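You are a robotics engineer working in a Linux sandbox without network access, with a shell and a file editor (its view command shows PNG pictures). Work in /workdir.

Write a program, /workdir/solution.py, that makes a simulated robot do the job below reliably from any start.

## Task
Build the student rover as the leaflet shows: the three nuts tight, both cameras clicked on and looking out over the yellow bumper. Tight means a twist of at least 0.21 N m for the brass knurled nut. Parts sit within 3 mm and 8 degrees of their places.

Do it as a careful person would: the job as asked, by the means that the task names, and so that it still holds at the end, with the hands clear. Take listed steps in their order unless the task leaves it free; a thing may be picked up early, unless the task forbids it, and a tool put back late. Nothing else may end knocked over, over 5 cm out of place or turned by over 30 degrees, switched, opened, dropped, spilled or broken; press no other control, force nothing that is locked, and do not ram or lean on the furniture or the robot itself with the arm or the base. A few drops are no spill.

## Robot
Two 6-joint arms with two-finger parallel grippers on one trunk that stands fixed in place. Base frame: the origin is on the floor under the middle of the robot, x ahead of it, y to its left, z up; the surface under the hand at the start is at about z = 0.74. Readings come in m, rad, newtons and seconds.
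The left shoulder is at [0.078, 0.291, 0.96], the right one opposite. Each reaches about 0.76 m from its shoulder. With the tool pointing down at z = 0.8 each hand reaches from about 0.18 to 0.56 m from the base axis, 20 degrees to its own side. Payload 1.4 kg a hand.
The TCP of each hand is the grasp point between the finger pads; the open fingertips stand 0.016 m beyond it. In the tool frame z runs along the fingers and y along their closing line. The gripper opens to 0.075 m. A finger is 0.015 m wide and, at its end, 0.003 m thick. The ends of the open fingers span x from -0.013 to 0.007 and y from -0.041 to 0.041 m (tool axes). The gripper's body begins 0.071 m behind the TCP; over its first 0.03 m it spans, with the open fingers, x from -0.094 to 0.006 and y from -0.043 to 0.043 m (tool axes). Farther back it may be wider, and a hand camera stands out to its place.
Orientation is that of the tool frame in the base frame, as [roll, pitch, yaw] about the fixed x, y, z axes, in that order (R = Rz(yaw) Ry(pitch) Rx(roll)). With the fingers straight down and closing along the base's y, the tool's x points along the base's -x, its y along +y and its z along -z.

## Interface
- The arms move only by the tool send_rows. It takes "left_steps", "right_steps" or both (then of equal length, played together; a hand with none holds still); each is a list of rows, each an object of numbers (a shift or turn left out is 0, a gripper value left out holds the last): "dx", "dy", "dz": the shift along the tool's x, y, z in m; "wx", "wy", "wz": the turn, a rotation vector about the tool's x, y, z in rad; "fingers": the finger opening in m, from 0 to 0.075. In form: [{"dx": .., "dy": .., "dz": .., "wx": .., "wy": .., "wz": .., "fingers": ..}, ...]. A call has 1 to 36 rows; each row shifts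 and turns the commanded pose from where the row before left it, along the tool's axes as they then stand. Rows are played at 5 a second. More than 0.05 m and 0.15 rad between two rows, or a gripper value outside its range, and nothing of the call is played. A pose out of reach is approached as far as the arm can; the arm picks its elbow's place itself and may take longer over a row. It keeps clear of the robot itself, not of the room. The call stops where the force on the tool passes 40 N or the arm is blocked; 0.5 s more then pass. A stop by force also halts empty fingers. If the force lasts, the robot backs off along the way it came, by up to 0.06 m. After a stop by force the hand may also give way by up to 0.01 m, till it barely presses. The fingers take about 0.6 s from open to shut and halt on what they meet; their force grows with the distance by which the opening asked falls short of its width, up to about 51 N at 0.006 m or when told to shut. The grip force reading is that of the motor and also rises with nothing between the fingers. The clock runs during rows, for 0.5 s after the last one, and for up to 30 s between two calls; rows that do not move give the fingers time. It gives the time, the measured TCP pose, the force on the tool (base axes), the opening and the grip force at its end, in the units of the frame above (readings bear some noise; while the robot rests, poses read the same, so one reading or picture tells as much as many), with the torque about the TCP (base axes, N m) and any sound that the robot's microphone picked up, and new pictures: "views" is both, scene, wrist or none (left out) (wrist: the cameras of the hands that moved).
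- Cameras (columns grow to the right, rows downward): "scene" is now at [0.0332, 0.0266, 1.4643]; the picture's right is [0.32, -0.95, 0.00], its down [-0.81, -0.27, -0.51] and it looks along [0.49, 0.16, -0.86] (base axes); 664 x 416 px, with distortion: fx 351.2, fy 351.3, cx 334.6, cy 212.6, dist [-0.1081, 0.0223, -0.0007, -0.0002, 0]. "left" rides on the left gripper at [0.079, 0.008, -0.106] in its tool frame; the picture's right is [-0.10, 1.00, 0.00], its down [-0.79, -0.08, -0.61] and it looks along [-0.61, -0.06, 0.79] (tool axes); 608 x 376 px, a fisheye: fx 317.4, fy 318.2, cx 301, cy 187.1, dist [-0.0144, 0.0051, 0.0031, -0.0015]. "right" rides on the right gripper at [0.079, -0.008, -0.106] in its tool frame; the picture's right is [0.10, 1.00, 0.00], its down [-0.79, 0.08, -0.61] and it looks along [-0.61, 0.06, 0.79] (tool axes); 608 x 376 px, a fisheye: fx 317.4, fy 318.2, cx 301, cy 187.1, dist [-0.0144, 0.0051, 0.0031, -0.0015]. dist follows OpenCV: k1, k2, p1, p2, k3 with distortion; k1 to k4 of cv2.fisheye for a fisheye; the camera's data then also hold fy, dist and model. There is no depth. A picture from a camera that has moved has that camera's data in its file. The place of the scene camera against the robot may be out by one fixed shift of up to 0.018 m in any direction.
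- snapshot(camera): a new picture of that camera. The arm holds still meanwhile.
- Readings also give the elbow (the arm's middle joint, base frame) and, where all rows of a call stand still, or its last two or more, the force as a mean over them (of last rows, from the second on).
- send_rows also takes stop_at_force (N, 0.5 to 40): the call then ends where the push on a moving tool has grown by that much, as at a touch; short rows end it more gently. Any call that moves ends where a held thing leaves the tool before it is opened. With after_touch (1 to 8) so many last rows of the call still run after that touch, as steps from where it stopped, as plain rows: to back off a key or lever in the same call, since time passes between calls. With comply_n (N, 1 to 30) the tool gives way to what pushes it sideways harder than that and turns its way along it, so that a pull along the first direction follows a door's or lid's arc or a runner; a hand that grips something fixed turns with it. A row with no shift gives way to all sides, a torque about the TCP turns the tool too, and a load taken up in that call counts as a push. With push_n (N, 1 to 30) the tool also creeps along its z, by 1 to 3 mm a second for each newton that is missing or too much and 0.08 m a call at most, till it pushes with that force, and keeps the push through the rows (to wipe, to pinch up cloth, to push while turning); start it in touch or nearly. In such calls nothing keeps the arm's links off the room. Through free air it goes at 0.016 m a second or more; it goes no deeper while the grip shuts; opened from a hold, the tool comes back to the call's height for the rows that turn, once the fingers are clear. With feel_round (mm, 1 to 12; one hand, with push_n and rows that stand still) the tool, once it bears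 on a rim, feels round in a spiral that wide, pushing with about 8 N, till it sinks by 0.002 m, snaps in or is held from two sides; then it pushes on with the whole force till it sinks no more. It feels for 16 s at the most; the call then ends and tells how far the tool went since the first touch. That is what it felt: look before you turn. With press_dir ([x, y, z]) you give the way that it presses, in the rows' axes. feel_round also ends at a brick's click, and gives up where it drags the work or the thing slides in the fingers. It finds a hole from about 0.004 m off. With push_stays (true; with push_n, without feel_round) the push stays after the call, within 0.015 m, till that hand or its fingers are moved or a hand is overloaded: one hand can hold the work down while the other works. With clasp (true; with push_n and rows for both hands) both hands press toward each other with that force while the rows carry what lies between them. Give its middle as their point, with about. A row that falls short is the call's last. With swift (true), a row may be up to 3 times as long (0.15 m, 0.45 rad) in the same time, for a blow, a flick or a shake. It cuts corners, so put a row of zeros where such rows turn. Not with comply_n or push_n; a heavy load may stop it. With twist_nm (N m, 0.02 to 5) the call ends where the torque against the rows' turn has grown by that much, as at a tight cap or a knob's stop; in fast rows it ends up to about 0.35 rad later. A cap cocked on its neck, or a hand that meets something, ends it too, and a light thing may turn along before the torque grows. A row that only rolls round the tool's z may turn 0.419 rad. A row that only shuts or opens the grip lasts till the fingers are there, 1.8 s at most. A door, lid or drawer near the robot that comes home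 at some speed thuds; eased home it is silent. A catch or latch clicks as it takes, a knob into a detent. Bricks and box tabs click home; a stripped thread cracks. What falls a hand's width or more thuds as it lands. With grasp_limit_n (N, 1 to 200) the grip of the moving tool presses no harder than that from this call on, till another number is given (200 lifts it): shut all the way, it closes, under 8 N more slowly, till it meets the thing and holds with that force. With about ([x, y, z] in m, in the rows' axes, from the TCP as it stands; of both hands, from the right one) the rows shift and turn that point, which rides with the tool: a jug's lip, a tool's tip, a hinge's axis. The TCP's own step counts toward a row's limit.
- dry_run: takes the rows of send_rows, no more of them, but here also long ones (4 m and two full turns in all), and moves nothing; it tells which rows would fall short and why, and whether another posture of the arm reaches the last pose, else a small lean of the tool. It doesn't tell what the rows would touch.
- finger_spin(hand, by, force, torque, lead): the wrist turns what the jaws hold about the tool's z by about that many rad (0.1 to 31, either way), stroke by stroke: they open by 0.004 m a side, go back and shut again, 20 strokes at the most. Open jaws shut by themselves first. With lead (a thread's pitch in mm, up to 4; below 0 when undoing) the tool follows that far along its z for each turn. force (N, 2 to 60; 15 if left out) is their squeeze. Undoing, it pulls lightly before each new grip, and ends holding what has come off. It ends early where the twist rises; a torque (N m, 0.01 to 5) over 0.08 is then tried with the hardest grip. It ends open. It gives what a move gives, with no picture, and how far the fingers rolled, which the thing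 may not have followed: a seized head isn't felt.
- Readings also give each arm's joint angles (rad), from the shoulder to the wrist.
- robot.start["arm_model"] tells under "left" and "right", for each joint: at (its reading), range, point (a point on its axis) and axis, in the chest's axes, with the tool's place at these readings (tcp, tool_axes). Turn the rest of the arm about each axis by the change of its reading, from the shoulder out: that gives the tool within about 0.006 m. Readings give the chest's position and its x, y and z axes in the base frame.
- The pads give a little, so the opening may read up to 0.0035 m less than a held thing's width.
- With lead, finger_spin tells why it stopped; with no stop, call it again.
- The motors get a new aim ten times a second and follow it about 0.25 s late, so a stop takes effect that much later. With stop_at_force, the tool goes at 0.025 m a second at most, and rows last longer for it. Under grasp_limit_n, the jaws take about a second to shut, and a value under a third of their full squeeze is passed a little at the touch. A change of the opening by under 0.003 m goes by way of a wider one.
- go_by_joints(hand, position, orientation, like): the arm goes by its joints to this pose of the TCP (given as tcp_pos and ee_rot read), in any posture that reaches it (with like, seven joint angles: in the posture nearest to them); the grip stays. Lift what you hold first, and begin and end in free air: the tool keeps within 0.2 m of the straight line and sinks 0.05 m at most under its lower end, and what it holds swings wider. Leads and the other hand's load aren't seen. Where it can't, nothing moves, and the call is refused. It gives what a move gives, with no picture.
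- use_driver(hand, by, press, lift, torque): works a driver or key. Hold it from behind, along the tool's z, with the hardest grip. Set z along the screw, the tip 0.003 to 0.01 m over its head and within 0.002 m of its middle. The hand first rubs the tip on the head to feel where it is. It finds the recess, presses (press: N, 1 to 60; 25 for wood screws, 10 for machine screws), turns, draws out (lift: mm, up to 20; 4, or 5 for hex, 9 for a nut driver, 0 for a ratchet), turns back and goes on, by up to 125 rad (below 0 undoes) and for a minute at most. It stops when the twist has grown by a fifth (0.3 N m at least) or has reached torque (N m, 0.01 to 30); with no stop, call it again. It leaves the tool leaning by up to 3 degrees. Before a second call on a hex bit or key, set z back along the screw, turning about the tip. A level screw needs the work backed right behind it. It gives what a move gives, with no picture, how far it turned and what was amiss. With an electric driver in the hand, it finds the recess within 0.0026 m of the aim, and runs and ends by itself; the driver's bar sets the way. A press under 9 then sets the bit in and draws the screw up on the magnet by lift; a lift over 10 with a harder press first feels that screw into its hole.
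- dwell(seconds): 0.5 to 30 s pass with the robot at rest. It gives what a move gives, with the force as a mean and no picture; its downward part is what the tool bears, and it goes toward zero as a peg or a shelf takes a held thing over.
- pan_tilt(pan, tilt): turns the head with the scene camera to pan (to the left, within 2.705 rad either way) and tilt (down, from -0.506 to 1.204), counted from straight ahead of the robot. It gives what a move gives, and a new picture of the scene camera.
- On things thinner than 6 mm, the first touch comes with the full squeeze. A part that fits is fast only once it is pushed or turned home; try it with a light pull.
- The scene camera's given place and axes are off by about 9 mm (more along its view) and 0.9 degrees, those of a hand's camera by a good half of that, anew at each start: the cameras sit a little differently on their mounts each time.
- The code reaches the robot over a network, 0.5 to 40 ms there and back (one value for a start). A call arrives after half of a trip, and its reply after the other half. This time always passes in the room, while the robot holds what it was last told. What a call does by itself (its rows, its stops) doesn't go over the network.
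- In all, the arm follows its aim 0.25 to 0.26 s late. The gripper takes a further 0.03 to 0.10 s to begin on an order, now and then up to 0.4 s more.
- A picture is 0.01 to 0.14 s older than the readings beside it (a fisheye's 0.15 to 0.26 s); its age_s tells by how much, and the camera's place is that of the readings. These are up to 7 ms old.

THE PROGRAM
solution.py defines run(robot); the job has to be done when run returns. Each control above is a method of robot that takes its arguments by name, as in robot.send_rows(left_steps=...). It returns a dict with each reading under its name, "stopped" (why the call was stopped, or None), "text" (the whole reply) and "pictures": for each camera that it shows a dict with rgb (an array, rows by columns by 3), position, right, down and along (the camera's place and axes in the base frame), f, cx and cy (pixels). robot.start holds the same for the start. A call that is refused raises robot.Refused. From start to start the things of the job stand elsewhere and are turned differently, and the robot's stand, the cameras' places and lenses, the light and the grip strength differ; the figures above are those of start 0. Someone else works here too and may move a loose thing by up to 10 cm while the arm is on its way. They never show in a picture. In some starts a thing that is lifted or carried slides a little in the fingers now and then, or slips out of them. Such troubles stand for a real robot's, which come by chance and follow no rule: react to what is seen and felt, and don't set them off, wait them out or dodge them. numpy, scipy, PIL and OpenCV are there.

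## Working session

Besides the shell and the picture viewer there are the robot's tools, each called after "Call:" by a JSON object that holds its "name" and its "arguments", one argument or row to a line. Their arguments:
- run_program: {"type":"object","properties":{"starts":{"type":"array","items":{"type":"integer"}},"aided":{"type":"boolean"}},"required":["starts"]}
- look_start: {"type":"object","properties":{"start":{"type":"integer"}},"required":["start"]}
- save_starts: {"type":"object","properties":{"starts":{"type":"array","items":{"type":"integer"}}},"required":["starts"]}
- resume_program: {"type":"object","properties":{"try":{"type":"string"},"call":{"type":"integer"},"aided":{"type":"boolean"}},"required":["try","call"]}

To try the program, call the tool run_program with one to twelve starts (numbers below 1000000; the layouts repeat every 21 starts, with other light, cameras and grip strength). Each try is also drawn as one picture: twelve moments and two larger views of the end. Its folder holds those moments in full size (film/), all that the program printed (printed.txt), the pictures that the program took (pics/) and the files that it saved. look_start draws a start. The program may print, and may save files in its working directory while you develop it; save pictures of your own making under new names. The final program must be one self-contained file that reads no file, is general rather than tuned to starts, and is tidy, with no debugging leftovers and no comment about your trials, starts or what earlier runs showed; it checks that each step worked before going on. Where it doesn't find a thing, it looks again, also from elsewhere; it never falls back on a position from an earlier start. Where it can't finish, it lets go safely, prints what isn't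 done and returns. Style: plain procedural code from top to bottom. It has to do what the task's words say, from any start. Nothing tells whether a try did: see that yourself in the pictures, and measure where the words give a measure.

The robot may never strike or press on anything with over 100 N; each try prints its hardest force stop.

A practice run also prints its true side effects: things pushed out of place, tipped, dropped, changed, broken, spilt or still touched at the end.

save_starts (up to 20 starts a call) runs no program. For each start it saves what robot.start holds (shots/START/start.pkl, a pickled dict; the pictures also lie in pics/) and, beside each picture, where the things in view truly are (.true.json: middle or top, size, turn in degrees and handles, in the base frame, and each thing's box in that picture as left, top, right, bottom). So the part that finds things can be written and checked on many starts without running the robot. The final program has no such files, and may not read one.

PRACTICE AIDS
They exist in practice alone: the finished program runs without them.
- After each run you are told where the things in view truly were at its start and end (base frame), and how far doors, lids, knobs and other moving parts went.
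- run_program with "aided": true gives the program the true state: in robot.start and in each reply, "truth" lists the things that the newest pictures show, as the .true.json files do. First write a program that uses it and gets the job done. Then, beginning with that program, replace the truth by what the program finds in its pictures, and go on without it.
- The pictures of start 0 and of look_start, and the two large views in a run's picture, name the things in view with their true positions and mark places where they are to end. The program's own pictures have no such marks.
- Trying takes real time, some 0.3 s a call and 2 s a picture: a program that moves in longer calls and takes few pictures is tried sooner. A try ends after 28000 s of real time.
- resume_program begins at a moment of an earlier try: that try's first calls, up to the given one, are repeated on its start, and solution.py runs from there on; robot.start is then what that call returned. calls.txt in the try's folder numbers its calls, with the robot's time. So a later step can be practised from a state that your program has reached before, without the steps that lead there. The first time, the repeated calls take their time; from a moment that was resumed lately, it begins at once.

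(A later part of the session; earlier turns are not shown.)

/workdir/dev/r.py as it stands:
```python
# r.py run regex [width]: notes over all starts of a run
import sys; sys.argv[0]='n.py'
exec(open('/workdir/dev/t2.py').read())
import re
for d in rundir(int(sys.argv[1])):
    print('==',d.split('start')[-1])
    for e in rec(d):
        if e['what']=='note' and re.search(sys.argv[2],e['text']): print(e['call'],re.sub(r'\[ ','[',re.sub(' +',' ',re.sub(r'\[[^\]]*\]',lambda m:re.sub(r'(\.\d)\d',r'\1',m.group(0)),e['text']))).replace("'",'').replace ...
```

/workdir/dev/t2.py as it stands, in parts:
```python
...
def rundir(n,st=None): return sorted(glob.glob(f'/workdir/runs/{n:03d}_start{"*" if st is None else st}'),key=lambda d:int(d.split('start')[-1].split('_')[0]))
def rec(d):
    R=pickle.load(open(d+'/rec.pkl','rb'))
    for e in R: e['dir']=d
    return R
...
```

Call:
{"name": "run_program", "arguments": {
  "starts": [133,134,135,136,137,138,139,140,141,142],
  "aided": true
}}

```text
start 133: the program ran to its end; ended at 1897 s after 1256 calls; force stops 0; side effects: none; picture: runs/027_start133/film.png
truly, at the start (base frame, m): round drive base middle [0.461, 0.236, 0.826], turned -85.0 degrees; blue battery pack middle [0.432, 0.069, 0.755], turned -96.0 degrees; blue battery pack middle [0.456, -0.027, 0.755], turned -104.0 degrees; short black post middle [0.534, 0.02, 0.774], turned -90.0 degrees; long silver post middle [0.586, 0.02, 0.782], turned -90.0 degrees; short black post middle [0.534, -0.03, 0.774], turned -90.0 degrees; long silver post middle [0.586, -0.03, 0.782], turned -90.0 degrees; short black post middle [0.534, -0.08, 0.774], turned -90.0 degrees; long silver post middle [0.586, -0.08, 0.782], turned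 -90.0 degrees; plywood deck middle [0.363, 0.497, 0.748], turned -84.0 degrees; mini computer middle [0.467, -0.135, 0.754], turned -95.0 degrees; black top deck middle [0.546, 0.476, 0.75], turned -79.0 degrees; mast rod middle [0.534, -0.13, 0.789], turned -90.0 degrees; mast rod middle [0.586, -0.13, 0.789], turned -90.0 degrees; red crossbar middle [0.297, 0.291, 0.751], turned -107.0 degrees; brass knurled nut middle [0.339, 0.069, 0.748], turned 161.0 degrees
truly, at the end (base frame, m): round drive base middle [0.461, 0.236, 0.826], turned -85.0 degrees; short black post middle [0.437, 0.158, 0.815], turned -75.0 degrees; long silver post middle [0.438, 0.159, 0.868], turned -75.0 degrees; plywood deck middle [0.464, 0.237, 0.843], turned -85.0 degrees; black top deck middle [0.464, 0.236, 0.906], turned -85.0 degrees; mast rod middle [0.478, 0.198, 0.951], turned -65.0 degrees; mast rod middle [0.47, 0.278, 0.951], turned -52.0 degrees; red crossbar middle [0.475, 0.238, 0.997], turned -84.0 degrees; brass knurled nut middle [0.438, 0.159, 0.91], turned 156.0 degrees; brass knurled nut middle [0.518, 0.241, 0.91], turned -143.0 degrees; brass knurled nut middle [0.424, 0.308, 0.91], turned -175.0 degrees; stereo camera middle [0.416, 0.232, 0.915], turned -85.0 degrees; white mast camera middle [0.475, 0.238, 1.017], turned -85.0 degrees; yellow cover plate middle [0.44, -0.325, 0.747], turned -90.0 degrees; black roller middle [0.32, -0.384, 0.756], turned -90.0 degrees; black roller middle [0.32, -0.43, 0.756], turned -90.0 degrees
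The rover is built.

start 134: the program ran to its end; ended at 2064 s after 1290 calls; force stops 0; side effects: none; picture: runs/027_start134/film.png
truly, at the start (base frame, m): round drive base middle [0.494, 0.189, 0.826], turned -90.0 degrees; blue battery pack middle [0.45, 0.045, 0.755], turned -90.0 degrees; blue battery pack middle [0.459, -0.026, 0.755], turned -104.0 degrees; short black post middle [0.534, 0.02, 0.774], turned -90.0 degrees; long silver post middle [0.586, 0.02, 0.782], turned -90.0 degrees; short black post middle [0.534, -0.03, 0.774], turned -90.0 degrees; long silver post middle [0.586, -0.03, 0.782], turned -90.0 degrees; short black post middle [0.534, -0.08, 0.774], turned -90.0 degrees; long silver post middle [0.586, -0.08, 0.782], turned -90.0 degrees; plywood deck middle [0.355, 0.476, 0.748], turned -83.0 degrees; mini computer middle [0.452, -0.153, 0.754], turned -90.0 degrees; black top deck middle [0.527, 0.473, 0.75], turned -88.0 degrees; mast rod middle [0.534, -0.13, 0.789], turned -90.0 degrees; mast rod middle [0.586, -0.13, 0.789], turned -90.0 degrees; red crossbar middle [0.318, 0.278, 0.751], turned -65.0 degrees; brass knurled nut middle [0.297, 0.059, 0.748], turned 163.0 degrees
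truly, at the end (base frame, m): round drive base middle [0.494, 0.19, 0.826], turned -90.0 degrees; long silver post middle [0.464, 0.115, 0.868], turned -70.0 degrees; plywood deck middle [0.499, 0.19, 0.843], turned -90.0 degrees; black top deck middle [0.499, 0.189, 0.906], turned -90.0 degrees; mast rod middle [0.534, -0.13, 0.789], turned -90.0 degrees; mast rod middle [0.586, -0.13, 0.789], turned -90.0 degrees; red crossbar middle [0.318, 0.278, 0.751], turned -65.0 degrees; brass knurled nut middle [0.552, 0.189, 0.91], turned -173.0 degrees; brass knurled nut middle [0.464, 0.115, 0.91], turned -160.0 degrees; brass knurled nut middle [0.465, 0.265, 0.91], turned -134.0 degrees; stereo camera middle [0.289, -0.045, 0.753], turned -90.0 degrees; white mast camera middle [0.341, 0.122, 0.757], turned -84.0 degrees; yellow cover plate middle [0.44, -0.325, 0.747], turned -90.0 degrees; black roller middle [0.32, -0.384, 0.756], turned -90.0 degrees; red spoke plate middle [0.545, -0.47, 0.747], turned -90.0 degrees; black roller middle [0.32, -0.43, 0.756], turned -90.0 degrees
black camera: the black camera is not where it was
black camera: the black camera is not where it was
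black camera: the black camera is not where it was
black camera: the black camera is not where it was
black camera: the black camera is not where it was
black camera: the black camera is not where it was
Stopping: the black camera could not be fitted
Not done: black camera, mast, mast, crossbar, white camera

start 135: the program ran to its end; ended at 1974 s after 1359 calls; force stops 0; side effects: none; picture: runs/027_start135/film.png
truly, at the start (base frame, m): round drive base middle [0.508, 0.216, 0.826], turned -72.0 degrees; blue battery pack middle [0.438, 0.037, 0.755], turned -96.0 degrees; blue battery pack middle [0.449, -0.021, 0.755], turned -97.0 degrees; short black post middle [0.534, 0.02, 0.774], turned -90.0 degrees; long silver post middle [0.586, 0.02, 0.782], turned -90.0 degrees; short black post middle [0.534, -0.03, 0.774], turned -90.0 degrees; long silver post middle [0.586, -0.03, 0.782], turned -90.0 degrees; short black post middle [0.534, -0.08, 0.774], turned -90.0 degrees; long silver post middle [0.586, -0.08, 0.782], turned -90.0 degrees; plywood deck middle [0.356, 0.523, 0.748], turned -86.0 degrees; mini computer middle [0.428, -0.146, 0.754], turned -100.0 degrees; black top deck middle [0.541, 0.485, 0.75], turned -95.0 degrees; mast rod middle [0.534, -0.13, 0.789], turned -90.0 degrees; mast rod middle [0.586, -0.13, 0.789], turned -90.0 degrees; red crossbar middle [0.314, 0.299, 0.751], turned -104.0 degrees; brass knurled nut middle [0.316, 0.074, 0.748], turned 175.0 degrees
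truly, at the end (base frame, m): round drive base middle [0.508, 0.216, 0.826], turned -72.0 degrees; long silver post middle [0.457, 0.278, 0.868], turned -62.0 degrees; long silver post middle [0.503, 0.135, 0.868], turned -72.0 degrees; plywood deck middle [0.512, 0.217, 0.843], turned -72.0 degrees; mini computer middle [0.5, 0.213, 0.855], turned -72.0 degrees; black top deck middle [0.512, 0.216, 0.906], turned -72.0 degrees; mast rod middle [0.534, 0.181, 0.951], turned -62.0 degrees; mast rod middle [0.509, 0.257, 0.951], turned -52.0 degrees; red crossbar middle [0.522, 0.219, 0.997], turned -72.0 degrees; brass knurled nut middle [0.503, 0.135, 0.91], turned 174.0 degrees; brass knurled nut middle [0.457, 0.278, 0.91], turned 168.0 degrees; brass knurled nut middle [0.564, 0.234, 0.91], turned -147.0 degrees; stereo camera middle [0.466, 0.202, 0.915], turned -72.0 degrees; white mast camera middle [0.522, 0.219, 1.017], turned -71.0 degrees; yellow cover plate middle [0.44, -0.325, 0.747], turned -90.0 degrees; red spoke plate middle [0.545, -0.47, 0.747], turned -90.0 degrees
battery: the battery is not where it was
The rover is built.

start 136: the program ran to its end; ended at 2232 s after 1468 calls; force stops 0; side effects: none; picture: runs/027_start136/film.png
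truly, at the start (base frame, m): round drive base middle [0.463, 0.196, 0.826], turned -94.0 degrees; blue battery pack middle [0.442, 0.044, 0.755], turned -90.0 degrees; blue battery pack middle [0.453, -0.02, 0.755], turned -99.0 degrees; short black post middle [0.534, 0.02, 0.774], turned -90.0 degrees; long silver post middle [0.586, 0.02, 0.782], turned -90.0 degrees; short black post middle [0.534, -0.03, 0.774], turned -90.0 degrees; long silver post middle [0.586, -0.03, 0.782], turned -90.0 degrees; short black post middle [0.534, -0.08, 0.774], turned -90.0 degrees; long silver post middle [0.586, -0.08, 0.782], turned -90.0 degrees; plywood deck middle [0.354, 0.446, 0.748], turned -91.0 degrees; mini computer middle [0.422, -0.11, 0.754], turned -86.0 degrees; black top deck middle [0.526, 0.52, 0.75], turned -92.0 degrees; mast rod middle [0.534, -0.13, 0.789], turned -90.0 degrees; mast rod middle [0.586, -0.13, 0.789], turned -90.0 degrees; red crossbar middle [0.297, 0.267, 0.751], turned -71.0 degrees; brass knurled nut middle [0.308, 0.033, 0.748], turned 156.0 degrees
truly, at the end (base frame, m): round drive base middle [0.463, 0.197, 0.826], turned -94.0 degrees; short black post middle [0.427, 0.124, 0.815], turned -73.0 degrees; long silver post middle [0.428, 0.124, 0.868], turned -84.0 degrees; plywood deck middle [0.467, 0.196, 0.843], turned -94.0 degrees; black top deck middle [0.467, 0.196, 0.906], turned -94.0 degrees; mast rod middle [0.475, 0.155, 0.951], turned -64.0 degrees; mast rod middle [0.48, 0.235, 0.951], turned -53.0 degrees; red crossbar middle [0.478, 0.196, 0.997], turned -94.0 degrees; brass knurled nut middle [0.428, 0.124, 0.91], turned 144.0 degrees; brass knurled nut middle [0.52, 0.193, 0.91], turned -161.0 degrees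; brass knurled nut middle [0.438, 0.274, 0.91], turned 170.0 degrees; stereo camera middle [0.419, 0.199, 0.915], turned -94.0 degrees; white mast camera middle [0.478, 0.196, 1.017], turned -94.0 degrees; yellow cover plate middle [0.44, -0.325, 0.747], turned -90.0 degrees; black roller middle [0.32, -0.384, 0.756], turned -90.0 degrees; black roller middle [0.32, -0.43, 0.756], turned -90.0 degrees
battery: the left arm stopped: stopped in row 10 (left hand): the held thing left the tool; the commanded pose is now the measured one
nut: the left arm stopped: stopped in row 7 (left hand): the held thing left the tool; the commanded pose is now the measured one
The rover is built.

start 137: the program ran to its end; ended at 2230 s after 1595 calls; force stops 0; side effects: none; picture: runs/027_start137/film.png
truly, at the start (base frame, m): round drive base middle [0.466, 0.231, 0.826], turned -92.0 degrees; blue battery pack middle [0.452, 0.068, 0.755], turned -92.0 degrees; blue battery pack middle [0.444, 0.011, 0.755], turned -96.0 degrees; short black post middle [0.534, 0.02, 0.774], turned -90.0 degrees; long silver post middle [0.586, 0.02, 0.782], turned -90.0 degrees; short black post middle [0.534, -0.03, 0.774], turned -90.0 degrees; long silver post middle [0.586, -0.03, 0.782], turned -90.0 degrees; short black post middle [0.534, -0.08, 0.774], turned -90.0 degrees; long silver post middle [0.586, -0.08, 0.782], turned -90.0 degrees; plywood deck middle [0.346, 0.504, 0.748], turned -85.0 degrees; mini computer middle [0.453, -0.087, 0.754], turned -78.0 degrees; black top deck middle [0.533, 0.521, 0.75], turned -79.0 degrees; mast rod middle [0.534, -0.13, 0.789], turned -90.0 degrees; mast rod middle [0.586, -0.13, 0.789], turned -90.0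 degrees; red crossbar middle [0.3, 0.203, 0.751], turned -82.0 degrees; brass knurled nut middle [0.361, 0.034, 0.748], turned -180.0 degrees
truly, at the end (base frame, m): round drive base middle [0.466, 0.231, 0.826], turned -93.0 degrees; long silver post middle [0.432, 0.157, 0.868], turned -73.0 degrees; plywood deck middle [0.47, 0.23, 0.843], turned -93.0 degrees; black top deck middle [0.47, 0.23, 0.906], turned -93.0 degrees; mast rod middle [0.478, 0.19, 0.951], turned -62.0 degrees; mast rod middle [0.482, 0.27, 0.951], turned -51.0 degrees; red crossbar middle [0.48, 0.23, 0.997], turned -93.0 degrees; brass knurled nut middle [0.439, 0.307, 0.91], turned -163.0 degrees; brass knurled nut middle [0.433, 0.157, 0.91], turned 160.0 degrees; brass knurled nut middle [0.524, 0.228, 0.91], turned -169.0 degrees; stereo camera middle [0.422, 0.232, 0.915], turned -93.0 degrees; white mast camera middle [0.48, 0.23, 1.017], turned -93.0 degrees; yellow cover plate middle [0.44, -0.325, 0.747], turned -90.0 degrees; red spoke plate middle [0.545, -0.47, 0.747], turned -90.0 degrees; black roller middle [0.32, -0.384, 0.756], turned -90.0 degrees; black roller middle [0.32, -0.43, 0.756], turned -90.0 degrees
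battery: the battery did not go in
battery: the battery did not go in
crossbar: the crossbar is not where it was
The rover is built.

start 138: the program ran to its end; ended at 1992 s after 1371 calls; force stops 0; side effects: none; picture: runs/027_start138/film.png
truly, at the start (base frame, m): round drive base middle [0.48, 0.195, 0.826], turned -92.0 degrees; blue battery pack middle [0.456, 0.033, 0.755], turned -87.0 degrees; blue battery pack middle [0.461, -0.028, 0.755], turned -89.0 degrees; short black post middle [0.534, 0.02, 0.774], turned -90.0 degrees; long silver post middle [0.586, 0.02, 0.782], turned -90.0 degrees; short black post middle [0.534, -0.03, 0.774], turned -90.0 degrees; long silver post middle [0.586, -0.03, 0.782], turned -90.0 degrees; short black post middle [0.534, -0.08, 0.774], turned -90.0 degrees; long silver post middle [0.586, -0.08, 0.782], turned -90.0 degrees; plywood deck middle [0.354, 0.438, 0.748], turned -89.0 degrees; mini computer middle [0.414, -0.154, 0.754], turned -86.0 degrees; black top deck middle [0.54, 0.497, 0.75], turned -87.0 degrees; mast rod middle [0.534, -0.13, 0.789], turned -90.0 degrees; mast rod middle [0.586, -0.13, 0.789], turned -90.0 degrees; red crossbar middle [0.304, 0.197, 0.751], turned -116.0 degrees; brass knurled nut middle [0.376, 0.041, 0.748], turned -176.0 degrees
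truly, at the end (base frame, m): round drive base middle [0.48, 0.195, 0.826], turned -93.0 degrees; short black post middle [0.447, 0.122, 0.815], turned -97.0 degrees; long silver post middle [0.447, 0.122, 0.868], turned -84.0 degrees; plywood deck middle [0.485, 0.196, 0.843], turned -93.0 degrees; black top deck middle [0.485, 0.194, 0.906], turned -93.0 degrees; mast rod middle [0.493, 0.154, 0.951], turned -62.0 degrees; mast rod middle [0.497, 0.234, 0.951], turned -51.0 degrees; red crossbar middle [0.495, 0.194, 0.997], turned -93.0 degrees; brass knurled nut middle [0.538, 0.192, 0.91], turned -168.0 degrees; brass knurled nut middle [0.454, 0.271, 0.91], turned -134.0 degrees; brass knurled nut middle [0.447, 0.121, 0.91], turned -172.0 degrees; stereo camera middle [0.437, 0.197, 0.915], turned -92.0 degrees; white mast camera middle [0.495, 0.194, 1.017], turned -93.0 degrees; yellow cover plate middle [0.44, -0.325, 0.747], turned -90.0 degrees; black roller middle [0.32, -0.384, 0.756], turned -90.0 degrees; black roller middle [0.32, -0.43, 0.756], turned -90.0 degrees
The rover is built.

start 139: the program ran to its end; ended at 2451 s after 1690 calls; force stops 0; side effects: none; picture: runs/027_start139/film.png
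truly, at the start (base frame, m): round drive base middle [0.52, 0.232, 0.826], turned -94.0 degrees; blue battery pack middle [0.441, 0.048, 0.755], turned -88.0 degrees; blue battery pack middle [0.455, -0.023, 0.755], turned -98.0 degrees; short black post middle [0.534, 0.02, 0.774], turned -90.0 degrees; long silver post middle [0.586, 0.02, 0.782], turned -90.0 degrees; short black post middle [0.534, -0.03, 0.774], turned -90.0 degrees; long silver post middle [0.586, -0.03, 0.782], turned -90.0 degrees; short black post middle [0.534, -0.08, 0.774], turned -90.0 degrees; long silver post middle [0.586, -0.08, 0.782], turned -90.0 degrees; plywood deck middle [0.359, 0.501, 0.748], turned -82.0 degrees; mini computer middle [0.466, -0.153, 0.754], turned -91.0 degrees; black top deck middle [0.538, 0.468, 0.75], turned -88.0 degrees; mast rod middle [0.534, -0.13, 0.789], turned -90.0 degrees; mast rod middle [0.586, -0.13, 0.789], turned -90.0 degrees; red crossbar middle [0.359, 0.226, 0.751], turned -81.0 degrees; brass knurled nut middle [0.359, 0.038, 0.748], turned 177.0 degrees
truly, at the end (base frame, m): round drive base middle [0.52, 0.232, 0.826], turned -94.0 degrees; long silver post middle [0.495, 0.309, 0.868], turned -53.0 degrees; short black post middle [0.484, 0.16, 0.815], turned -65.0 degrees; long silver post middle [0.484, 0.16, 0.868], turned -72.0 degrees; plywood deck middle [0.523, 0.231, 0.843], turned -94.0 degrees; black top deck middle [0.524, 0.232, 0.906], turned -95.0 degrees; mast rod middle [0.531, 0.191, 0.951], turned -64.0 degrees; mast rod middle [0.537, 0.271, 0.951], turned -54.0 degrees; red crossbar middle [0.535, 0.231, 0.997], turned -95.0 degrees; brass knurled nut middle [0.496, 0.309, 0.91], turned -161.0 degrees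; brass knurled nut middle [0.484, 0.159, 0.91], turned -152.0 degrees; brass knurled nut middle [0.578, 0.228, 0.91], turned -176.0 degrees; stereo camera middle [0.476, 0.235, 0.915], turned -94.0 degrees; white mast camera middle [0.535, 0.231, 1.017], turned -95.0 degrees; yellow cover plate middle [0.44, -0.325, 0.747], turned -90.0 degrees; black roller middle [0.32, -0.384, 0.756], turned -90.0 degrees
black camera: the black camera did not click on
black camera: the black camera did not click on
black camera: the black camera did not click on
The rover is built.

start 140: the program ran to its end; ended at 2137 s after 1439 calls; force stops 0; side effects: none; picture: runs/027_start140/film.png
truly, at the start (base frame, m): round drive base middle [0.453, 0.205, 0.826], turned -88.0 degrees; blue battery pack middle [0.439, 0.039, 0.755], turned -95.0 degrees; blue battery pack middle [0.438, -0.02, 0.755], turned -91.0 degrees; short black post middle [0.534, 0.02, 0.774], turned -90.0 degrees; long silver post middle [0.586, 0.02, 0.782], turned -90.0 degrees; short black post middle [0.534, -0.03, 0.774], turned -90.0 degrees; long silver post middle [0.586, -0.03, 0.782], turned -90.0 degrees; short black post middle [0.534, -0.08, 0.774], turned -90.0 degrees; long silver post middle [0.586, -0.08, 0.782], turned -90.0 degrees; plywood deck middle [0.361, 0.515, 0.748], turned -83.0 degrees; mini computer middle [0.461, -0.12, 0.754], turned -82.0 degrees; black top deck middle [0.54, 0.503, 0.75], turned -82.0 degrees; mast rod middle [0.534, -0.13, 0.789], turned -90.0 degrees; mast rod middle [0.586, -0.13, 0.789], turned -90.0 degrees; red crossbar middle [0.295, 0.29, 0.751], turned -71.0 degrees; brass knurled nut middle [0.37, 0.032,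 0.748], turned -171.0 degrees
truly, at the end (base frame, m): round drive base middle [0.453, 0.205, 0.826], turned -88.0 degrees; long silver post middle [0.425, 0.129, 0.868], turned -91.0 degrees; plywood deck middle [0.456, 0.206, 0.843], turned -88.0 degrees; black top deck middle [0.458, 0.205, 0.906], turned -88.0 degrees; mast rod middle [0.469, 0.165, 0.951], turned -68.0 degrees; mast rod middle [0.467, 0.245, 0.951], turned -57.0 degrees; red crossbar middle [0.468, 0.205, 0.997], turned -88.0 degrees; brass knurled nut middle [0.511, 0.207, 0.91], turned -161.0 degrees; brass knurled nut middle [0.421, 0.279, 0.91], turned -161.0 degrees; brass knurled nut middle [0.425, 0.129, 0.91], turned -154.0 degrees; stereo camera middle [0.41, 0.203, 0.915], turned -89.0 degrees; white mast camera middle [0.468, 0.205, 1.017], turned -88.0 degrees; yellow cover plate middle [0.44, -0.325, 0.747], turned -90.0 degrees; black roller middle [0.32, -0.384, 0.756], turned -90.0 degrees; black roller middle [0.32, -0.43, 0.756], turned -90.0 degrees; red spoke plate middle [0.545, -0.47, 0.747], turned -90.0 degrees
battery: the battery is not where it was
battery: the fingers missed the battery
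The rover is built.

start 141: the program ran to its end; ended at 1858 s after 1289 calls; force stops 0; side effects: none; picture: runs/027_start141/film.png
truly, at the start (base frame, m): round drive base middle [0.471, 0.23, 0.826], turned -103.0 degrees; blue battery pack middle [0.452, 0.064, 0.755], turned -93.0 degrees; blue battery pack middle [0.457, -0.001, 0.755], turned -101.0 degrees; short black post middle [0.534, 0.02, 0.774], turned -90.0 degrees; long silver post middle [0.586, 0.02, 0.782], turned -90.0 degrees; short black post middle [0.534, -0.03, 0.774], turned -90.0 degrees; long silver post middle [0.586, -0.03, 0.782], turned -90.0 degrees; short black post middle [0.534, -0.08, 0.774], turned -90.0 degrees; long silver post middle [0.586, -0.08, 0.782], turned -90.0 degrees; plywood deck middle [0.342, 0.502, 0.748], turned -86.0 degrees; mini computer middle [0.466, -0.081, 0.754], turned -95.0 degrees; black top deck middle [0.537, 0.493, 0.75], turned -92.0 degrees; mast rod middle [0.534, -0.13, 0.789], turned -90.0 degrees; mast rod middle [0.586, -0.13, 0.789], turned -90.0 degrees; red crossbar middle [0.288, 0.289, 0.751], turned -103.0 degrees; brass knurled nut middle [0.359, 0.041, 0.748], turned -168.0 degrees
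truly, at the end (base frame, m): round drive base middle [0.471, 0.23, 0.826], turned -103.0 degrees; long silver post middle [0.425, 0.164, 0.868], turned -74.0 degrees; plywood deck middle [0.474, 0.23, 0.843], turned -103.0 degrees; black top deck middle [0.476, 0.229, 0.906], turned -103.0 degrees; mast rod middle [0.477, 0.188, 0.951], turned -63.0 degrees; mast rod middle [0.495, 0.266, 0.951], turned -50.0 degrees; red crossbar middle [0.486, 0.227, 0.997], turned -103.0 degrees; brass knurled nut middle [0.459, 0.31, 0.91], turned -142.0 degrees; brass knurled nut middle [0.528, 0.217, 0.91], turned 176.0 degrees; brass knurled nut middle [0.425, 0.164, 0.91], turned -145.0 degrees; stereo camera middle [0.429, 0.24, 0.915], turned -103.0 degrees; white mast camera middle [0.486, 0.227, 1.017], turned -103.0 degrees; yellow cover plate middle [0.44, -0.325, 0.747], turned -90.0 degrees; black roller middle [0.32, -0.384, 0.756], turned -90.0 degrees; black roller middle [0.32, -0.43, 0.756], turned -90.0 degrees; red spoke plate middle [0.545, -0.47, 0.747], turned -90.0 degrees
The rover is built.

start 142: the program ran to its end; ended at 1871 s after 1291 calls; force stops 0; side effects: none; picture: runs/027_start142/film.png
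truly, at the start (base frame, m): round drive base middle [0.465, 0.252, 0.826], turned -89.0 degrees; blue battery pack middle [0.458, 0.083, 0.755], turned -91.0 degrees; blue battery pack middle [0.451, -0.009, 0.755], turned -102.0 degrees; short black post middle [0.534, 0.02, 0.774], turned -90.0 degrees; long silver post middle [0.586, 0.02, 0.782], turned -90.0 degrees; short black post middle [0.534, -0.03, 0.774], turned -90.0 degrees; long silver post middle [0.586, -0.03, 0.782], turned -90.0 degrees; short black post middle [0.534, -0.08, 0.774], turned -90.0 degrees; long silver post middle [0.586, -0.08, 0.782], turned -90.0 degrees; plywood deck middle [0.343, 0.495, 0.748], turned -90.0 degrees; mini computer middle [0.435, -0.121, 0.754], turned -110.0 degrees; black top deck middle [0.523, 0.492, 0.75], turned -91.0 degrees; mast rod middle [0.534, -0.13, 0.789], turned -90.0 degrees; mast rod middle [0.586, -0.13, 0.789], turned -90.0 degrees; red crossbar middle [0.291, 0.251, 0.751], turned -103.0 degrees; brass knurled nut middle [0.354, 0.096, 0.748], turned -177.0 degrees
truly, at the end (base frame, m): round drive base middle [0.465, 0.252, 0.826], turned -89.0 degrees; short black post middle [0.436, 0.177, 0.815], turned -69.0 degrees; long silver post middle [0.436, 0.177, 0.868], turned -70.0 degrees; plywood deck middle [0.468, 0.253, 0.843], turned -89.0 degrees; black top deck middle [0.468, 0.252, 0.906], turned -89.0 degrees; mast rod middle [0.48, 0.212, 0.951], turned -58.0 degrees; mast rod middle [0.478, 0.293, 0.951], turned -48.0 degrees; red crossbar middle [0.479, 0.253, 0.997], turned -89.0 degrees; brass knurled nut middle [0.433, 0.326, 0.91], turned -166.0 degrees; brass knurled nut middle [0.523, 0.253, 0.91], turned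 -147.0 degrees; brass knurled nut middle [0.436, 0.177, 0.91], turned -167.0 degrees; stereo camera middle [0.421, 0.251, 0.915], turned -89.0 degrees; white mast camera middle [0.479, 0.253, 1.017], turned -88.0 degrees; black roller middle [0.32, -0.384, 0.756], turned -90.0 degrees; yellow cover plate middle [0.44, -0.325, 0.747], turned -90.0 degrees; black roller middle [0.32, -0.43, 0.756], turned -90.0 degrees
The rover is built.
```

```bash
cd /workdir; cat dev/n.py; cat dev/v.py; python3 dev/n.py 027 134 'black|TROUBLE|SEEK|REFIND' | cut -c1-220 | head -60
```

```text
exec(open('/workdir/dev/t2.py').read())
import re
n,st=int(sys.argv[1]),int(sys.argv[2]); a,b=(int(sys.argv[4]),int(sys.argv[5])) if len(sys.argv)>4 else (0,1e9)
for e in rec(rundir(n,st)[0]):
    if e['what']=='note' and re.search(sys.argv[3],e['text']) and a<=e['call']<=b: print(e['call'],re.sub(r'\[ ','[',re.sub(' +',' ',re.sub(r'\[[^\]]*\]',lambda m:re.sub(r'(\.\d)\d',r'\1',m.group(0)),e['text']))))
# v.py run start calls... : overlays of measure calls
exec(open('/workdir/dev/t2.py').read())
import re
a=[x for x in sys.argv[1:] if '=' not in x]; o=dict(s=2,pad=110,n=4,draw=1,pre=0,gam=.7); o.update({x.split('=')[0]:eval(x.split('=')[1]) for x in sys.argv if '=' in x})
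ims=[]; n,st=int(a[0]),int(a[1]); R=rec(rundir(n,st)[0])
if os.path.exists('/tmp/m.png'): os.remove('/tmp/m.png')
for c in a[2:]:
    if ':' in c: st,c=c.split(':'); R=rec(rundir(n,int(st))[0])
    e=[e for e in R if e['what']=='measure' and e['call']<=int(c)][-1]; setstate(e['before' if o['pre'] else 'after'])
    V=views_of(e); h=V[0]['frame'].split()[0]
    for k,v in enumerate(V):
        z=1 if k==0 or not o["pad"] else 2
        ims.append(lab(overlay(v,[n for r in e['args'][1] for n in things(r)],o['s']*z,carry(POSE[h],(0,0,.015)) if o['pad'] and h in POSE else False,pad=o['pad']/z,draw=o['draw'],gam=o['gam']),e['call']))
mont(ims,o['n'])
1129 inspect black camera None 0 None 179.39
1134 inspect black camera right camera 0.0 0.66 -0.92
1139 inspect black camera left camera 0.02 0.78 179.44
1139 TROUBLE black camera the black camera is not where it was ['fetch', 'inspect']
1149 inspect black camera None 0 None 179.39
1152 inspect black camera right camera 0.0 0.63 179.1
1157 inspect black camera left camera 0.05 0.77 179.43
1157 TROUBLE black camera the black camera is not where it was ['fetch', 'inspect']
1167 REFIND black camera True True [-0.3 1.6]
1180 SEEK black camera [0.2 -0.0] 3 True 106.59 0.68 [285.5 -44.7 740.9] 1.9
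1180 inspect black camera None 0 None -0.9
1183 inspect black camera right camera 0.0 0.62 -1.1
1188 inspect black camera left camera 0.05 0.74 -0.9
1188 TROUBLE black camera the black camera is not where it was ['fetch', 'inspect']
1198 REFIND black camera True True [-0.1 0.5]
1211 SEEK black camera [0.2 -0.0] 3 True 83.13 0.61 [285.9 -43.8 739.8 ] 1.67
1211 inspect black camera None 0 None -0.68
1214 inspect black camera right camera 0.0 0.61 179.23
1219 inspect black camera left camera 0.01 0.78 -0.6
1219 TROUBLE black camera the black camera is not where it was ['fetch', 'inspect']
1229 REFIND black camera True True [-0.5 -0.3]
1242 SEEK black camera [0.2 -0.0] 3 True 94.69 0.64 [286.0 -43.6 739.5] 1.74
1242 inspect black camera None 0 None -0.8
1245 inspect black camera right camera 0.35 0.61 -0.74
1250 inspect black camera left camera 0.0 0.74 -0.52
1250 TROUBLE black camera the black camera is not where it was ['fetch', 'inspect']
1260 REFIND black camera True True [-0.6 -0.5]
1273 SEEK black camera [0.2 -0.0] 3 True 102.59 0.66 [285.3 -44.3 740.8] 2.17
1273 inspect black camera None 0 None -0.93
1276 inspect black camera right camera 0.02 0.67 -1.08
1281 inspect black camera left camera 0.03 0.74 -0.59
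1281 TROUBLE black camera the black camera is not where it was ['fetch', 'inspect']
```

```bash
cd /workdir && python3 dev/v.py 027 134 1134 1139 1173 1176 1179 1180 pad=0 s=1 n=3; cat dev/t2.py; python3 dev/r.py 027 'inspect black' 150
```

```text
# offline tools on top of src/
import glob,pickle,time,json,sys,os
for _f in sorted(glob.glob('/workdir/src/*.py')): exec(compile(open(_f).read(),_f,'exec'))
np.set_printoptions(suppress=True,linewidth=200,precision=2)
def mont(ims,n,out='/tmp/m.png',s=1):
    ims=[cv2.resize(np.ascontiguousarray(i),None,fx=s,fy=s,interpolation=cv2.INTER_CUBIC if s>1 else cv2.INTER_AREA) for i in ims]
    H=max(i.shape[0] for i in ims);W=max(i.shape[1] for i in ims)
    ims=[np.pad(i,((0,H-i.shape[0]),(0,W-i.shape[1]),(0,0))) for i in ims]
    while len(ims)%n: ims.append(ims[0]*0)
    cv2.imwrite(out,np.vstack([np.hstack(ims[i:i+n]) for i in range(0,len(ims),n)])[:,:,::-1])
def lab(im,t):
    im=np.ascontiguousarray(im).copy(); cv2.putText(im,str(t),(5,18),0,.55,(255,0,255),2); return im
def overlay(view,names,s=3,crop=True,gam=.7,pad=15,draw=True):
    im=cv2.resize((255*(view['rgb']/255.)**gam).astype(np.uint8),None,fx=s,fy=s,interpolation=cv2.INTER_CUBIC)
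    E=edges(view,names)
    if E:
        w,c=match(view,E,2); k=(c*np.exp(-w**2/2)).argmax(1); w,c=w[range(len(k)),k],c[range(len(k)),k]
        if draw:
          for uv,ww,cc in zip(E['uv'],w,c):
            cv2.circle(im,tuple((((uv+.5)*s-.5)*16).round().astype(int)),12,(0,255,0) if cc>.2 and abs(ww)<.8 else (255,0,0),-1,cv2.LINE_AA,4)
    if crop is True and E:
        a=(np.maximum(E['uv'].min(0)-pad,0)*s).astype(int); b=((E['uv'].max(0)+pad)*s).astype(int); im=im[a[1]:b[1],a[0]:b[0]]
    elif crop is not False and crop is not True:
        uv=project(view,carry(inv(place(view['frame'])),crop)); a=(np.maximum(uv-pad,0)*s).astype(int); b=(np.maximum(uv+pad,5)*s).astype(int); im=im[a[1]:b[1],a[0]:b[0]]
        if im.size==0: im=np.zeros((9,9,3),np.uint8)
    return im[::-1,::-1] if view['model']=='fisheye' else im
def scat(series,title='',W=300,H=260,xl=None,yl=None):
    im=np.full((H,W,3),255,np.uint8); al=np.vstack([np.c_[x,y] for x,y in series])
    xl=xl or (al[:,0].min(),al[:,0].max()); yl=yl or (al[:,1].min(),al[:,1].max())
    f=lambda x,y:(int(10+(x-xl[0])/(xl[1]-xl[0]+1e-9)*(W-20)),int(H-20-(y-yl[0])/(yl[1]-yl[0]+1e-9)*(H-40)))
    cv2.line(im,f(xl[0],0),f(xl[1],0),(180,)*3);cv2.line(im,f(0,yl[0]),f(0,yl[1]),(180,)*3)
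    for (x,y),c in zip(series,[(255,0,0),(0,0,255),(0,160,0),(200,120,0),(160,0,160),(0,160,160)]*5):
        for a,b in zip(x,y): cv2.circle(im,f(a,b),2,c,-1)
    cv2.putText(im,f'{title} x{xl[0]:.3g}..{xl[1]:.3g} y{yl[0]:.3g}..{yl[1]:.3g}',(2,12),0,.4,(0,0,0)); im[:,-1]=0; im[-1]=0
    return im
def given(p): return pose(Rotation.from_matrix(np.array([p['right'],p['down'],p['along']]).T).as_matrix(),p['position'])
KIND={'round drive base':'base','blue battery pack':'battery','short black post':'short post','long silver post':'long post','plywood deck':'plywood deck','mini computer':'computer','black top deck':'top deck','mast rod':'mast','red crossbar':'crossbar','brass knurled nut':'nut'}
def truth_poses(truth):
    return [(KIND.get(t['name'],t['name']),standing(*t['centre'][:2],t.get('yaw',-90)+90,t['foot_top_z'][0])@shift(-4.5 if 'deck' in t['name'] else 0)) for t in truth]
def rundir(n,st=None): return sorted(glob.glob(f'/workdir/runs/{n:03d}_start{"*" if st is None else st}'),key=lambda d:int(d.split('start')[-1].split('_')[0]))
def rec(d):
    R=pickle.load(open(d+'/rec.pkl','rb'))
    for e in R: e['dir']=d
    return R
def setstate(s):
    for k,v in s.items(): globals()[k].clear(); globals()[k].update(v)
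def fatten(v,d):
    cam=v['frame'].split()[0]; fs=glob.glob(f'{d}/pics/*_{cam}.png'); off=_OFF.get(d,0)
    for f in sorted(fs,key=lambda f:abs(int(os.path.basename(f).split('_')[0])-v['call']-off)):
        im=cv2.imread(f)[...,::-1]
        if int(im.astype(np.int64).sum())==v['sum']:
            _OFF[d]=int(os.path.basename(f).split('_')[0])-v['call']; return as_view(dict(v,rgb=im),cam)
_OFF={}
def views_of(e): return [fatten(v,e['dir']) for v in e['args'][0]]
def notes(d,pat=''):
    for e in rec(d):
        if e['what']=='note' and pat in e['text']: print(e['call'],e['t'],e['text'])
def note(*a): print(*a)
U=np.array([1e3]*3+[57.3]*3)
if os.path.exists('/tmp/m.png') and 'n.py' not in sys.argv[0]: os.remove('/tmp/m.png')
== 133
999 inspect black camera right camera 40.82 0.87 21.0
== 134
1129 inspect black camera None 0 None 179.39
1134 inspect black camera right camera 0.0 0.66 -0.92
1139 inspect black camera left camera 0.02 0.78 179.44
1149 inspect black camera None 0 None 179.39
1152 inspect black camera right camera 0.0 0.63 179.1
1157 inspect black camera left camera 0.05 0.77 179.43
1180 inspect black camera None 0 None -0.9
1183 inspect black camera right camera 0.0 0.62 -1.1
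1188 inspect black camera left camera 0.05 0.74 -0.9
1211 inspect black camera None 0 None -0.68
1214 inspect black camera right camera 0.0 0.61 179.23
1219 inspect black camera left camera 0.01 0.78 -0.6
1242 inspect black camera None 0 None -0.8
1245 inspect black camera right camera 0.35 0.61 -0.74
1250 inspect black camera left camera 0.0 0.74 -0.52
1273 inspect black camera None 0 None -0.93
1276 inspect black camera right camera 0.02 0.67 -1.08
1281 inspect black camera left camera 0.03 0.74 -0.59
== 135
1133 inspect black camera right camera 32.4 0.77 14.38
== 136
1153 inspect black camera right camera 43.36 0.9 1.29
== 137
1333 inspect black camera None 0 None 179.27
1338 inspect black camera right camera 22.09 0.75 -0.58
== 138
1113 inspect black camera right camera 38.44 0.87 18.05
== 139
1210 inspect black camera left camera 34.49 0.81 -13.31
1355 inspect black camera right camera 52.52 0.93 59.77
1456 inspect black camera right camera 52.47 0.92 60.19
== 140
1176 inspect black camera left camera 38.65 0.85 -12.09
== 141
1035 inspect black camera right camera 41.13 0.86 5.38
== 142
1020 inspect black camera left camera 42.37 0.86 -10.09
```

View /tmp/m.png

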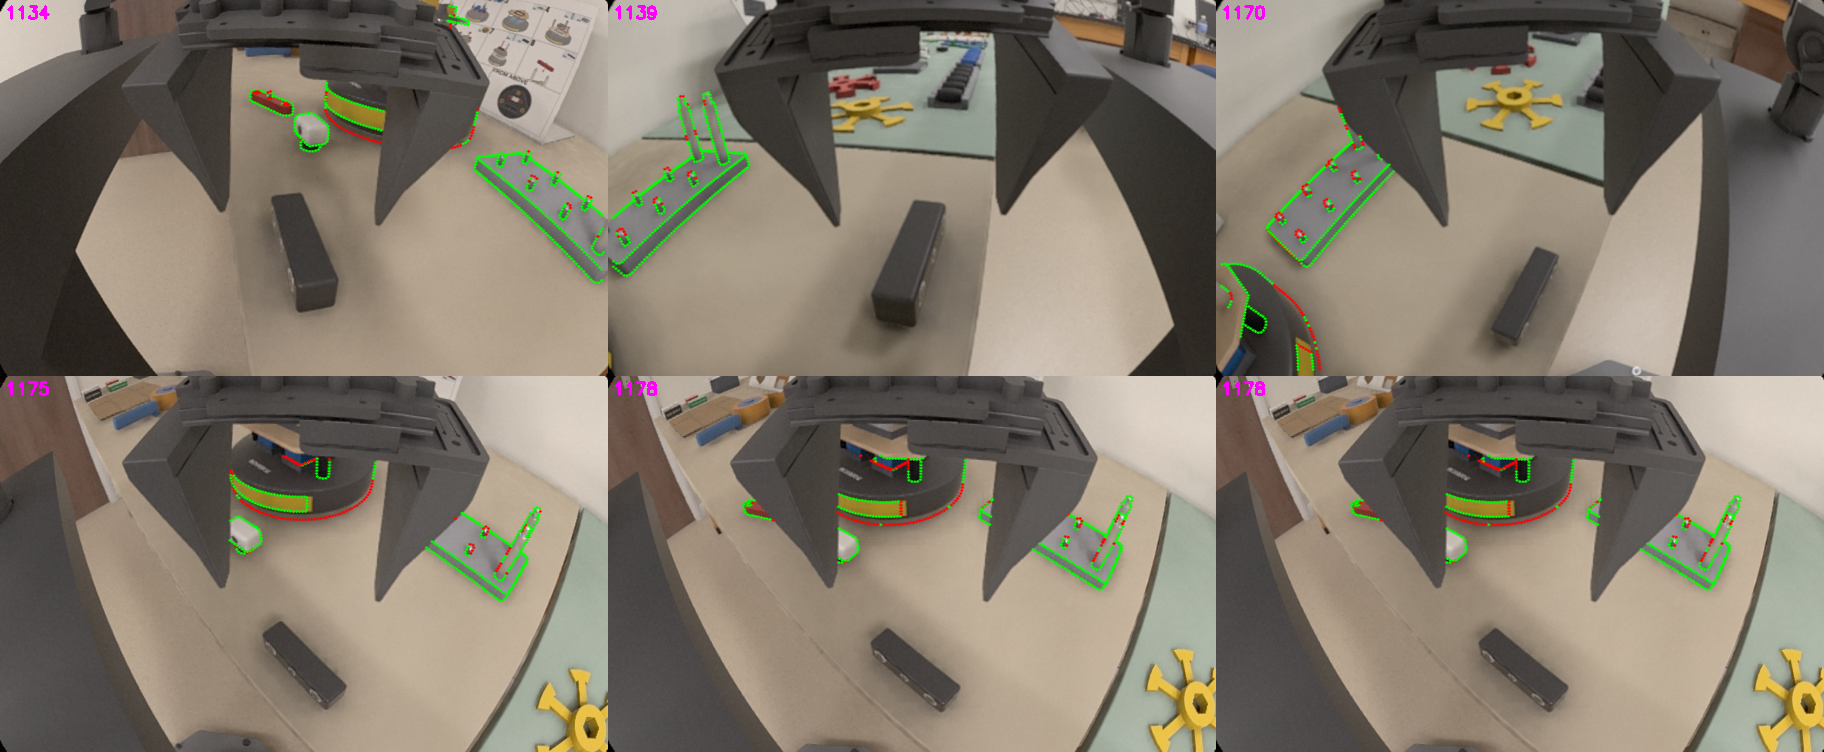

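```bash
cd /workdir && python3 dev/n.py 027 139 '' 1200 1530 | cut -c1-200 | grep -v 'pick look\|at grip' | head -120
```

```text
1200 stroke 150 [0.2 -0.2 0.2] 0.67 0.66 [-1.2 0.8 1.3 -7.7 8.3 -0.4]
1204 end 13 0.51 58.2 26.3 [8.0, -2.9, 2.4]
1207 CHECK put nut#2 cpu 118 real 3309
1210 inspect black camera left camera 34.49 0.81 -13.31
1210 PLAN black camera 1.84 left 24 l0 p0 y-103 rel0
1227 gripped 23.4 58.3 0.75 [-1.1 0.2 -0.9 -3.7 4.9 3.1]
1228 CHECK picked black camera cpu 119 real 3336
1228 insert 1.35
1234 load 0.58 0.63 1052.0 [-0.5 0.0 0.0 -5.1 9.7 5.1]
1234 hover 0 [-1.2 1.4 10.2] [0.5 -0.4 -0.1]
1241 load 0.54 0.62 1038.5 [-0.9 0.0 0.5 -7.8 3.7 4.5]
1241 hover 1 [-0.3 -1.2 4.8] [-0.5 -0.7 -0.1]
1247 load 0.55 0.64 1040.0 [-1.2 -0.0 0.9 -6.6 3.9 5.4]
1247 hover 2 [1.2 -0.4 3.7] [-0.1 -0.9 -0.2 ]
1253 load 0.56 0.63 1040.5 [-2.1 -0.0 0.9 -1.5 20.2 5.6]
1253 hover 3 [-0.5 -0.7 4.9] [0.7 -0.6 -0.1]
1259 load 0.58 0.63 1041.5 [-2.3 -0.0 0.8 2.7 32.8 7.9]
1259 hover 4 [0.6 -0.0 3.8] [0.9 -0.6 -0.0]
1262 load 0.57 0.62 1071.0 [-2.4 -0.1 1.2 6.7 28.5 7.6]
1262 ENGAGE black camera [-0.1 0.0 -2.9] [2.7, -2.3, 5.3]
1264 PRESS 10 [-0.4 1.3 3.6] [0.0, -1.0, 0.4] set()
1265 PRESS 15 [-0.8 1.4 3.1] [-0.1, -0.1, 0.2] set()
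1266 PRESS 20 [-0.2 1.8 2.8] [2.4, -1.1, 1.2] set()
1267 PRESS 26 [-0.7 1.8 1.3] [-5.1, 0.1, -2.5] set()
1268 PRESS 32 [-0.1 1.9 1.2] [-0.2, -0.9, 0.8] set()
1268 TROUBLE black camera the black camera did not click on ['push_home']
1270 draw off 12.09
1280 CHECK picked black camera cpu 126 real 3475
1280 insert 1.3
1286 load 0.62 0.62 1061.0 [-1.7 -0.0 2.0 6.0 21.2 13.4]
1286 hover 0 [-0.8 2.7 11.2] [-0.8 0.0 -0.0]
1293 load 0.59 0.62 1063.5 [-1.6 -0.0 2.2 4.6 14.8 13.5]
1293 hover 1 [0.9 -0.5 2.8] [-0.4 -0.7 -0.1]
1299 load 0.62 0.63 1050.0 [-1.7 -0.0 2.3 3.6 9.5 13.0]
1299 hover 2 [-0.1 -2.0 4.6] [-0.7 -0.8 -0.2]
1304 load 0.61 0.63 1055.0 [-1.8 -0.0 2.4 4.8 10.6 14.2]
1304 hover 3 [1.0 -0.2 4.8] [-0.1 -1.1 -0.0]
1308 load 0.6 0.62 1053.5 [-1.8 -0.0 2.5 6.2 5.9 14.0]
1308 hover 4 [0.6 -0.2 4.5] [-0.3 -0.9 -0.0]
1311 load 0.58 0.62 1083.0 [-1.7 -0.0 3.0 4.6 -8.0 12.9]
1311 ENGAGE black camera [-0.1 0.1 -3.0] [2.4, -1.4, 7.5]
1313 PRESS 10 [-0.2 1.4 3.2] [-1.4, -0.8, 0.3] set()
1314 PRESS 15 [-0.0 1.8 3.1] [4.7, -1.5, 1.5] set()
1315 PRESS 20 [-0.3 2.0 1.5] [-2.5, -0.3, -2.0] set()
1316 PRESS 26 [0.0 2.2 1.4] [4.3, -1.9, 1.1] set()
1317 PRESS 32 [0.0 2.5 1.6] [8.8, -3.3, 4.1] set()
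1317 TROUBLE black camera the black camera did not click on ['push_home']
1319 draw off 13.11
1332 load 0.78 0.64 328.0 [0.3 0.2 4.3 5.0 -10.4 17.4]
1339 REFIND black camera True True [-2.0 -1.2]
1352 SEEK black camera [0.4 0.0] 3 True 202.06 0.91 [426.6 59.6 740.0] 0.1
1355 inspect black camera right camera 52.52 0.93 59.77
1355 PLAN black camera 1.82 left 24 l0 p0 y-30 rel0
1367 gripped 23.0 58.0 0.72 [-1.7 -0.0 -1.4 -9.8 0.1 0.9]
1368 CHECK picked black camera cpu 171 real 3720
1368 insert 1.3
1374 load 0.58 0.62 1050.0 [-0.2 -0.0 0.0 -3.2 1.6 5.4]
1374 hover 0 [-0.5 -3.1 7.4] [-0.4 -0.2 -0.1]
1381 load 0.59 0.64 1065.0 [-1.7 -0.2 0.8 -2.6 13.3 4.7 ]
1381 hover 1 [-2.0 -0.6 2.6] [0.7 -0.3 0.0]
1387 load 0.57 0.63 1063.5 [-1.9 -0.3 1.6 1.1 0.4 3.9]
1387 hover 2 [-0.0 -0.1 2.3 ] [-1.0 -0.3 0.1]
1391 load 0.57 0.63 1051.5 [-2.0 -0.3 2.0 4.5 -7.7 4.0]
1391 hover 3 [0.1 0.1 2.5] [-1.2 -0.3 0.0]
1397 load 0.55 0.62 1058.5 [-2.0 -0.3 2.2 9.3 -12.7 3.4]
1397 hover 4 [-0.6 0.3 3.6] [-1.2 -0.3 0.0]
1403 load 0.57 0.62 1052.5 [-2.1 -0.3 2.3 11.8 -14.4 4.1]
1403 hover 5 [-1.2 0.5 2.4] [-1.0 -1.0 -0.0]
1409 load 0.6 0.64 1041.0 [-2.1 -0.3 2.3 11.2 -16.0 5.4]
1409 hover 6 [0.8 -0.0 4.9] [-1.2 -1.5 -0.0]
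1412 load 0.58 0.61 1102.0 [-2.3 -0.3 2.5 12.7 -12.1 5.1]
1412 ENGAGE black camera [-0.4 0.6 -4.2] [3.3, -1.9, 7.4]
1414 PRESS 10 [-0.4 0.8 2.8] [-0.3, -0.3, -0.2] set()
1415 PRESS 15 [-1.0 1.9 2.3] [-4.8, -0.4, -2.3] set()
1416 PRESS 20 [-1.2 2.1 1.2] [-2.4, -0.8, -1.3] set()
1417 PRESS 26 [-0.6 1.9 0.8] [-0.2, -0.9, 0.7] set()
1418 PRESS 32 [-0.6 1.5 1.0] [-0.3, -0.2, 1.1] set()
1418 TROUBLE black camera the black camera did not click on ['push_home']
1420 draw off 12.61
1433 load 0.75 0.61 320.0 [-0.2 -0.0 0.8 9.4 0.0 9.1]
1440 REFIND black camera True True [-2.4 -0.3]
1453 SEEK black camera [0.4 0.0] 3 True 198.25 0.9 [430.2 60.3 740.1] 0.19
1456 inspect black camera right camera 52.47 0.92 60.19
1456 PLAN black camera 1.95 left 24 l0 p10 y-30 rel10
1469 gripped 23.0 58.2 0.64 [-0.0 -0.0 -0.3 2.7 -7.0 -10.2]
1470 CHECK picked black camera cpu 215 real 3963
1470 insert 1.5
1476 load 0.55 0.62 1043.0 [-0.1 -0.0 -0.0 -4.0 0.1 5.7]
1476 hover 0 [0.3 0.4 9.2] [-0.0 -0.3 0.3]
1481 load 0.57 0.61 1062.5 [-0.5 -0.1 0.4 -8.5 -1.2 7.8]
1481 hover 1 [0.9 0.9 4.0] [0.0 -1.3 0.1]
1487 load 0.52 0.61 1055.0 [-0.4 -0.2 0.6 -11.4 -6.6 6.1]
1487 hover 2 [-1.2 -0.7 2.7] [-0.1 -1.3 0.0]
1493 load 0.58 0.63 1025.0 [-0.4 -0.1 0.3 -15.3 -5.6 8.5]
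1493 hover 3 [0.6 -0.4 5.1] [-0.1 -2.3 -0.0]
1496 load 0.55 0.61 1114.0 [-0.1 -0.0 0.4 -7.9 -13.0 3.6]
1496 ENGAGE black camera [0.2 -1.0 -7.2] [-2.4, -0.1, 8.4]
1502 CHECK put black camera cpu 220 real 4026
1502 PLAN mast#0 1.25 left 13 l0 p45 y-39 rel45
1521 gripped 11.5 58.0 0.59 [0.2 -0.1 0.1 1.4 -3.2 -8.5]
1522 CHECK picked mast#0 cpu 222 real 4047
1522 insert 0.63
1525 load 0.81 0.7 381.0 [-0.2 -0.0 0.0 1. -0.8 -0.9]
1525 hover 0 [0.7 -2.2 12.8] [0.3 -0.0 -0.1]
```

```bash
cd /workdir && python3 dev/v.py 027 139 1234 1259 1262 1496 pad=130 s=2 n=4 gam=.55; cat > /tmp/tr.py <<'E'
exec(open('/workdir/dev/t2.py').read().replace("os.remove('/tmp/m.png')","0"))
R=rec(rundir(27,139)[0])
for e in R:
    if e['what']=='truth' and 1228<e['call']<1500:
        t={x['name']:x for x in e['truth']}
        if 'stereo camera' in t and 'black top deck' in t: print(e['call'],t['stereo camera']['centre'],t['stereo camera'].get('yaw'),t['black top deck']['centre'],t['black top deck'].get('yaw'))
E
python3 /tmp/tr.py | awk 'NR%2==0' | head -40
```

```text
1285 [0.476, 0.24, 0.934] -95.0 [0.524, 0.232, 0.906] -95.0
1292 [0.477, 0.237, 0.925] -95.0 [0.524, 0.232, 0.906] -95.0
1298 [0.476, 0.235, 0.927] -95.0 [0.524, 0.232, 0.906] -95.0
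1303 [0.478, 0.237, 0.928] -95.0 [0.524, 0.232, 0.906] -95.0
1307 [0.477, 0.237, 0.928] -95.0 [0.524, 0.232, 0.906] -95.0
1310 [0.477, 0.238, 0.92] -95.0 [0.524, 0.232, 0.906] -95.0
1329 [0.454, 0.443, 1.106] 18.0 [0.524, 0.232, 0.906] -95.0
1380 [0.475, 0.236, 0.925] -94.0 [0.524, 0.232, 0.906] -95.0
1386 [0.477, 0.238, 0.926] -94.0 [0.524, 0.232, 0.906] -95.0
1390 [0.477, 0.238, 0.926] -94.0 [0.524, 0.232, 0.906] -95.0
1396 [0.476, 0.238, 0.928] -95.0 [0.524, 0.232, 0.906] -95.0
1402 [0.475, 0.239, 0.927] -95.0 [0.524, 0.232, 0.906] -95.0
1408 [0.477, 0.238, 0.929] -95.0 [0.524, 0.232, 0.906] -95.0
1411 [0.476, 0.239, 0.92] -95.0 [0.524, 0.232, 0.906] -95.0
1430 [0.452, 0.444, 1.108] 18.0 [0.524, 0.232, 0.906] -95.0
1480 [0.477, 0.237, 0.926] -94.0 [0.524, 0.232, 0.906] -95.0
1486 [0.475, 0.236, 0.925] -94.0 [0.524, 0.232, 0.906] -95.0
1492 [0.476, 0.236, 0.927] -94.0 [0.524, 0.232, 0.906] -95.0
1495 [0.476, 0.235, 0.915] -94.0 [0.524, 0.232, 0.906] -95.0
```

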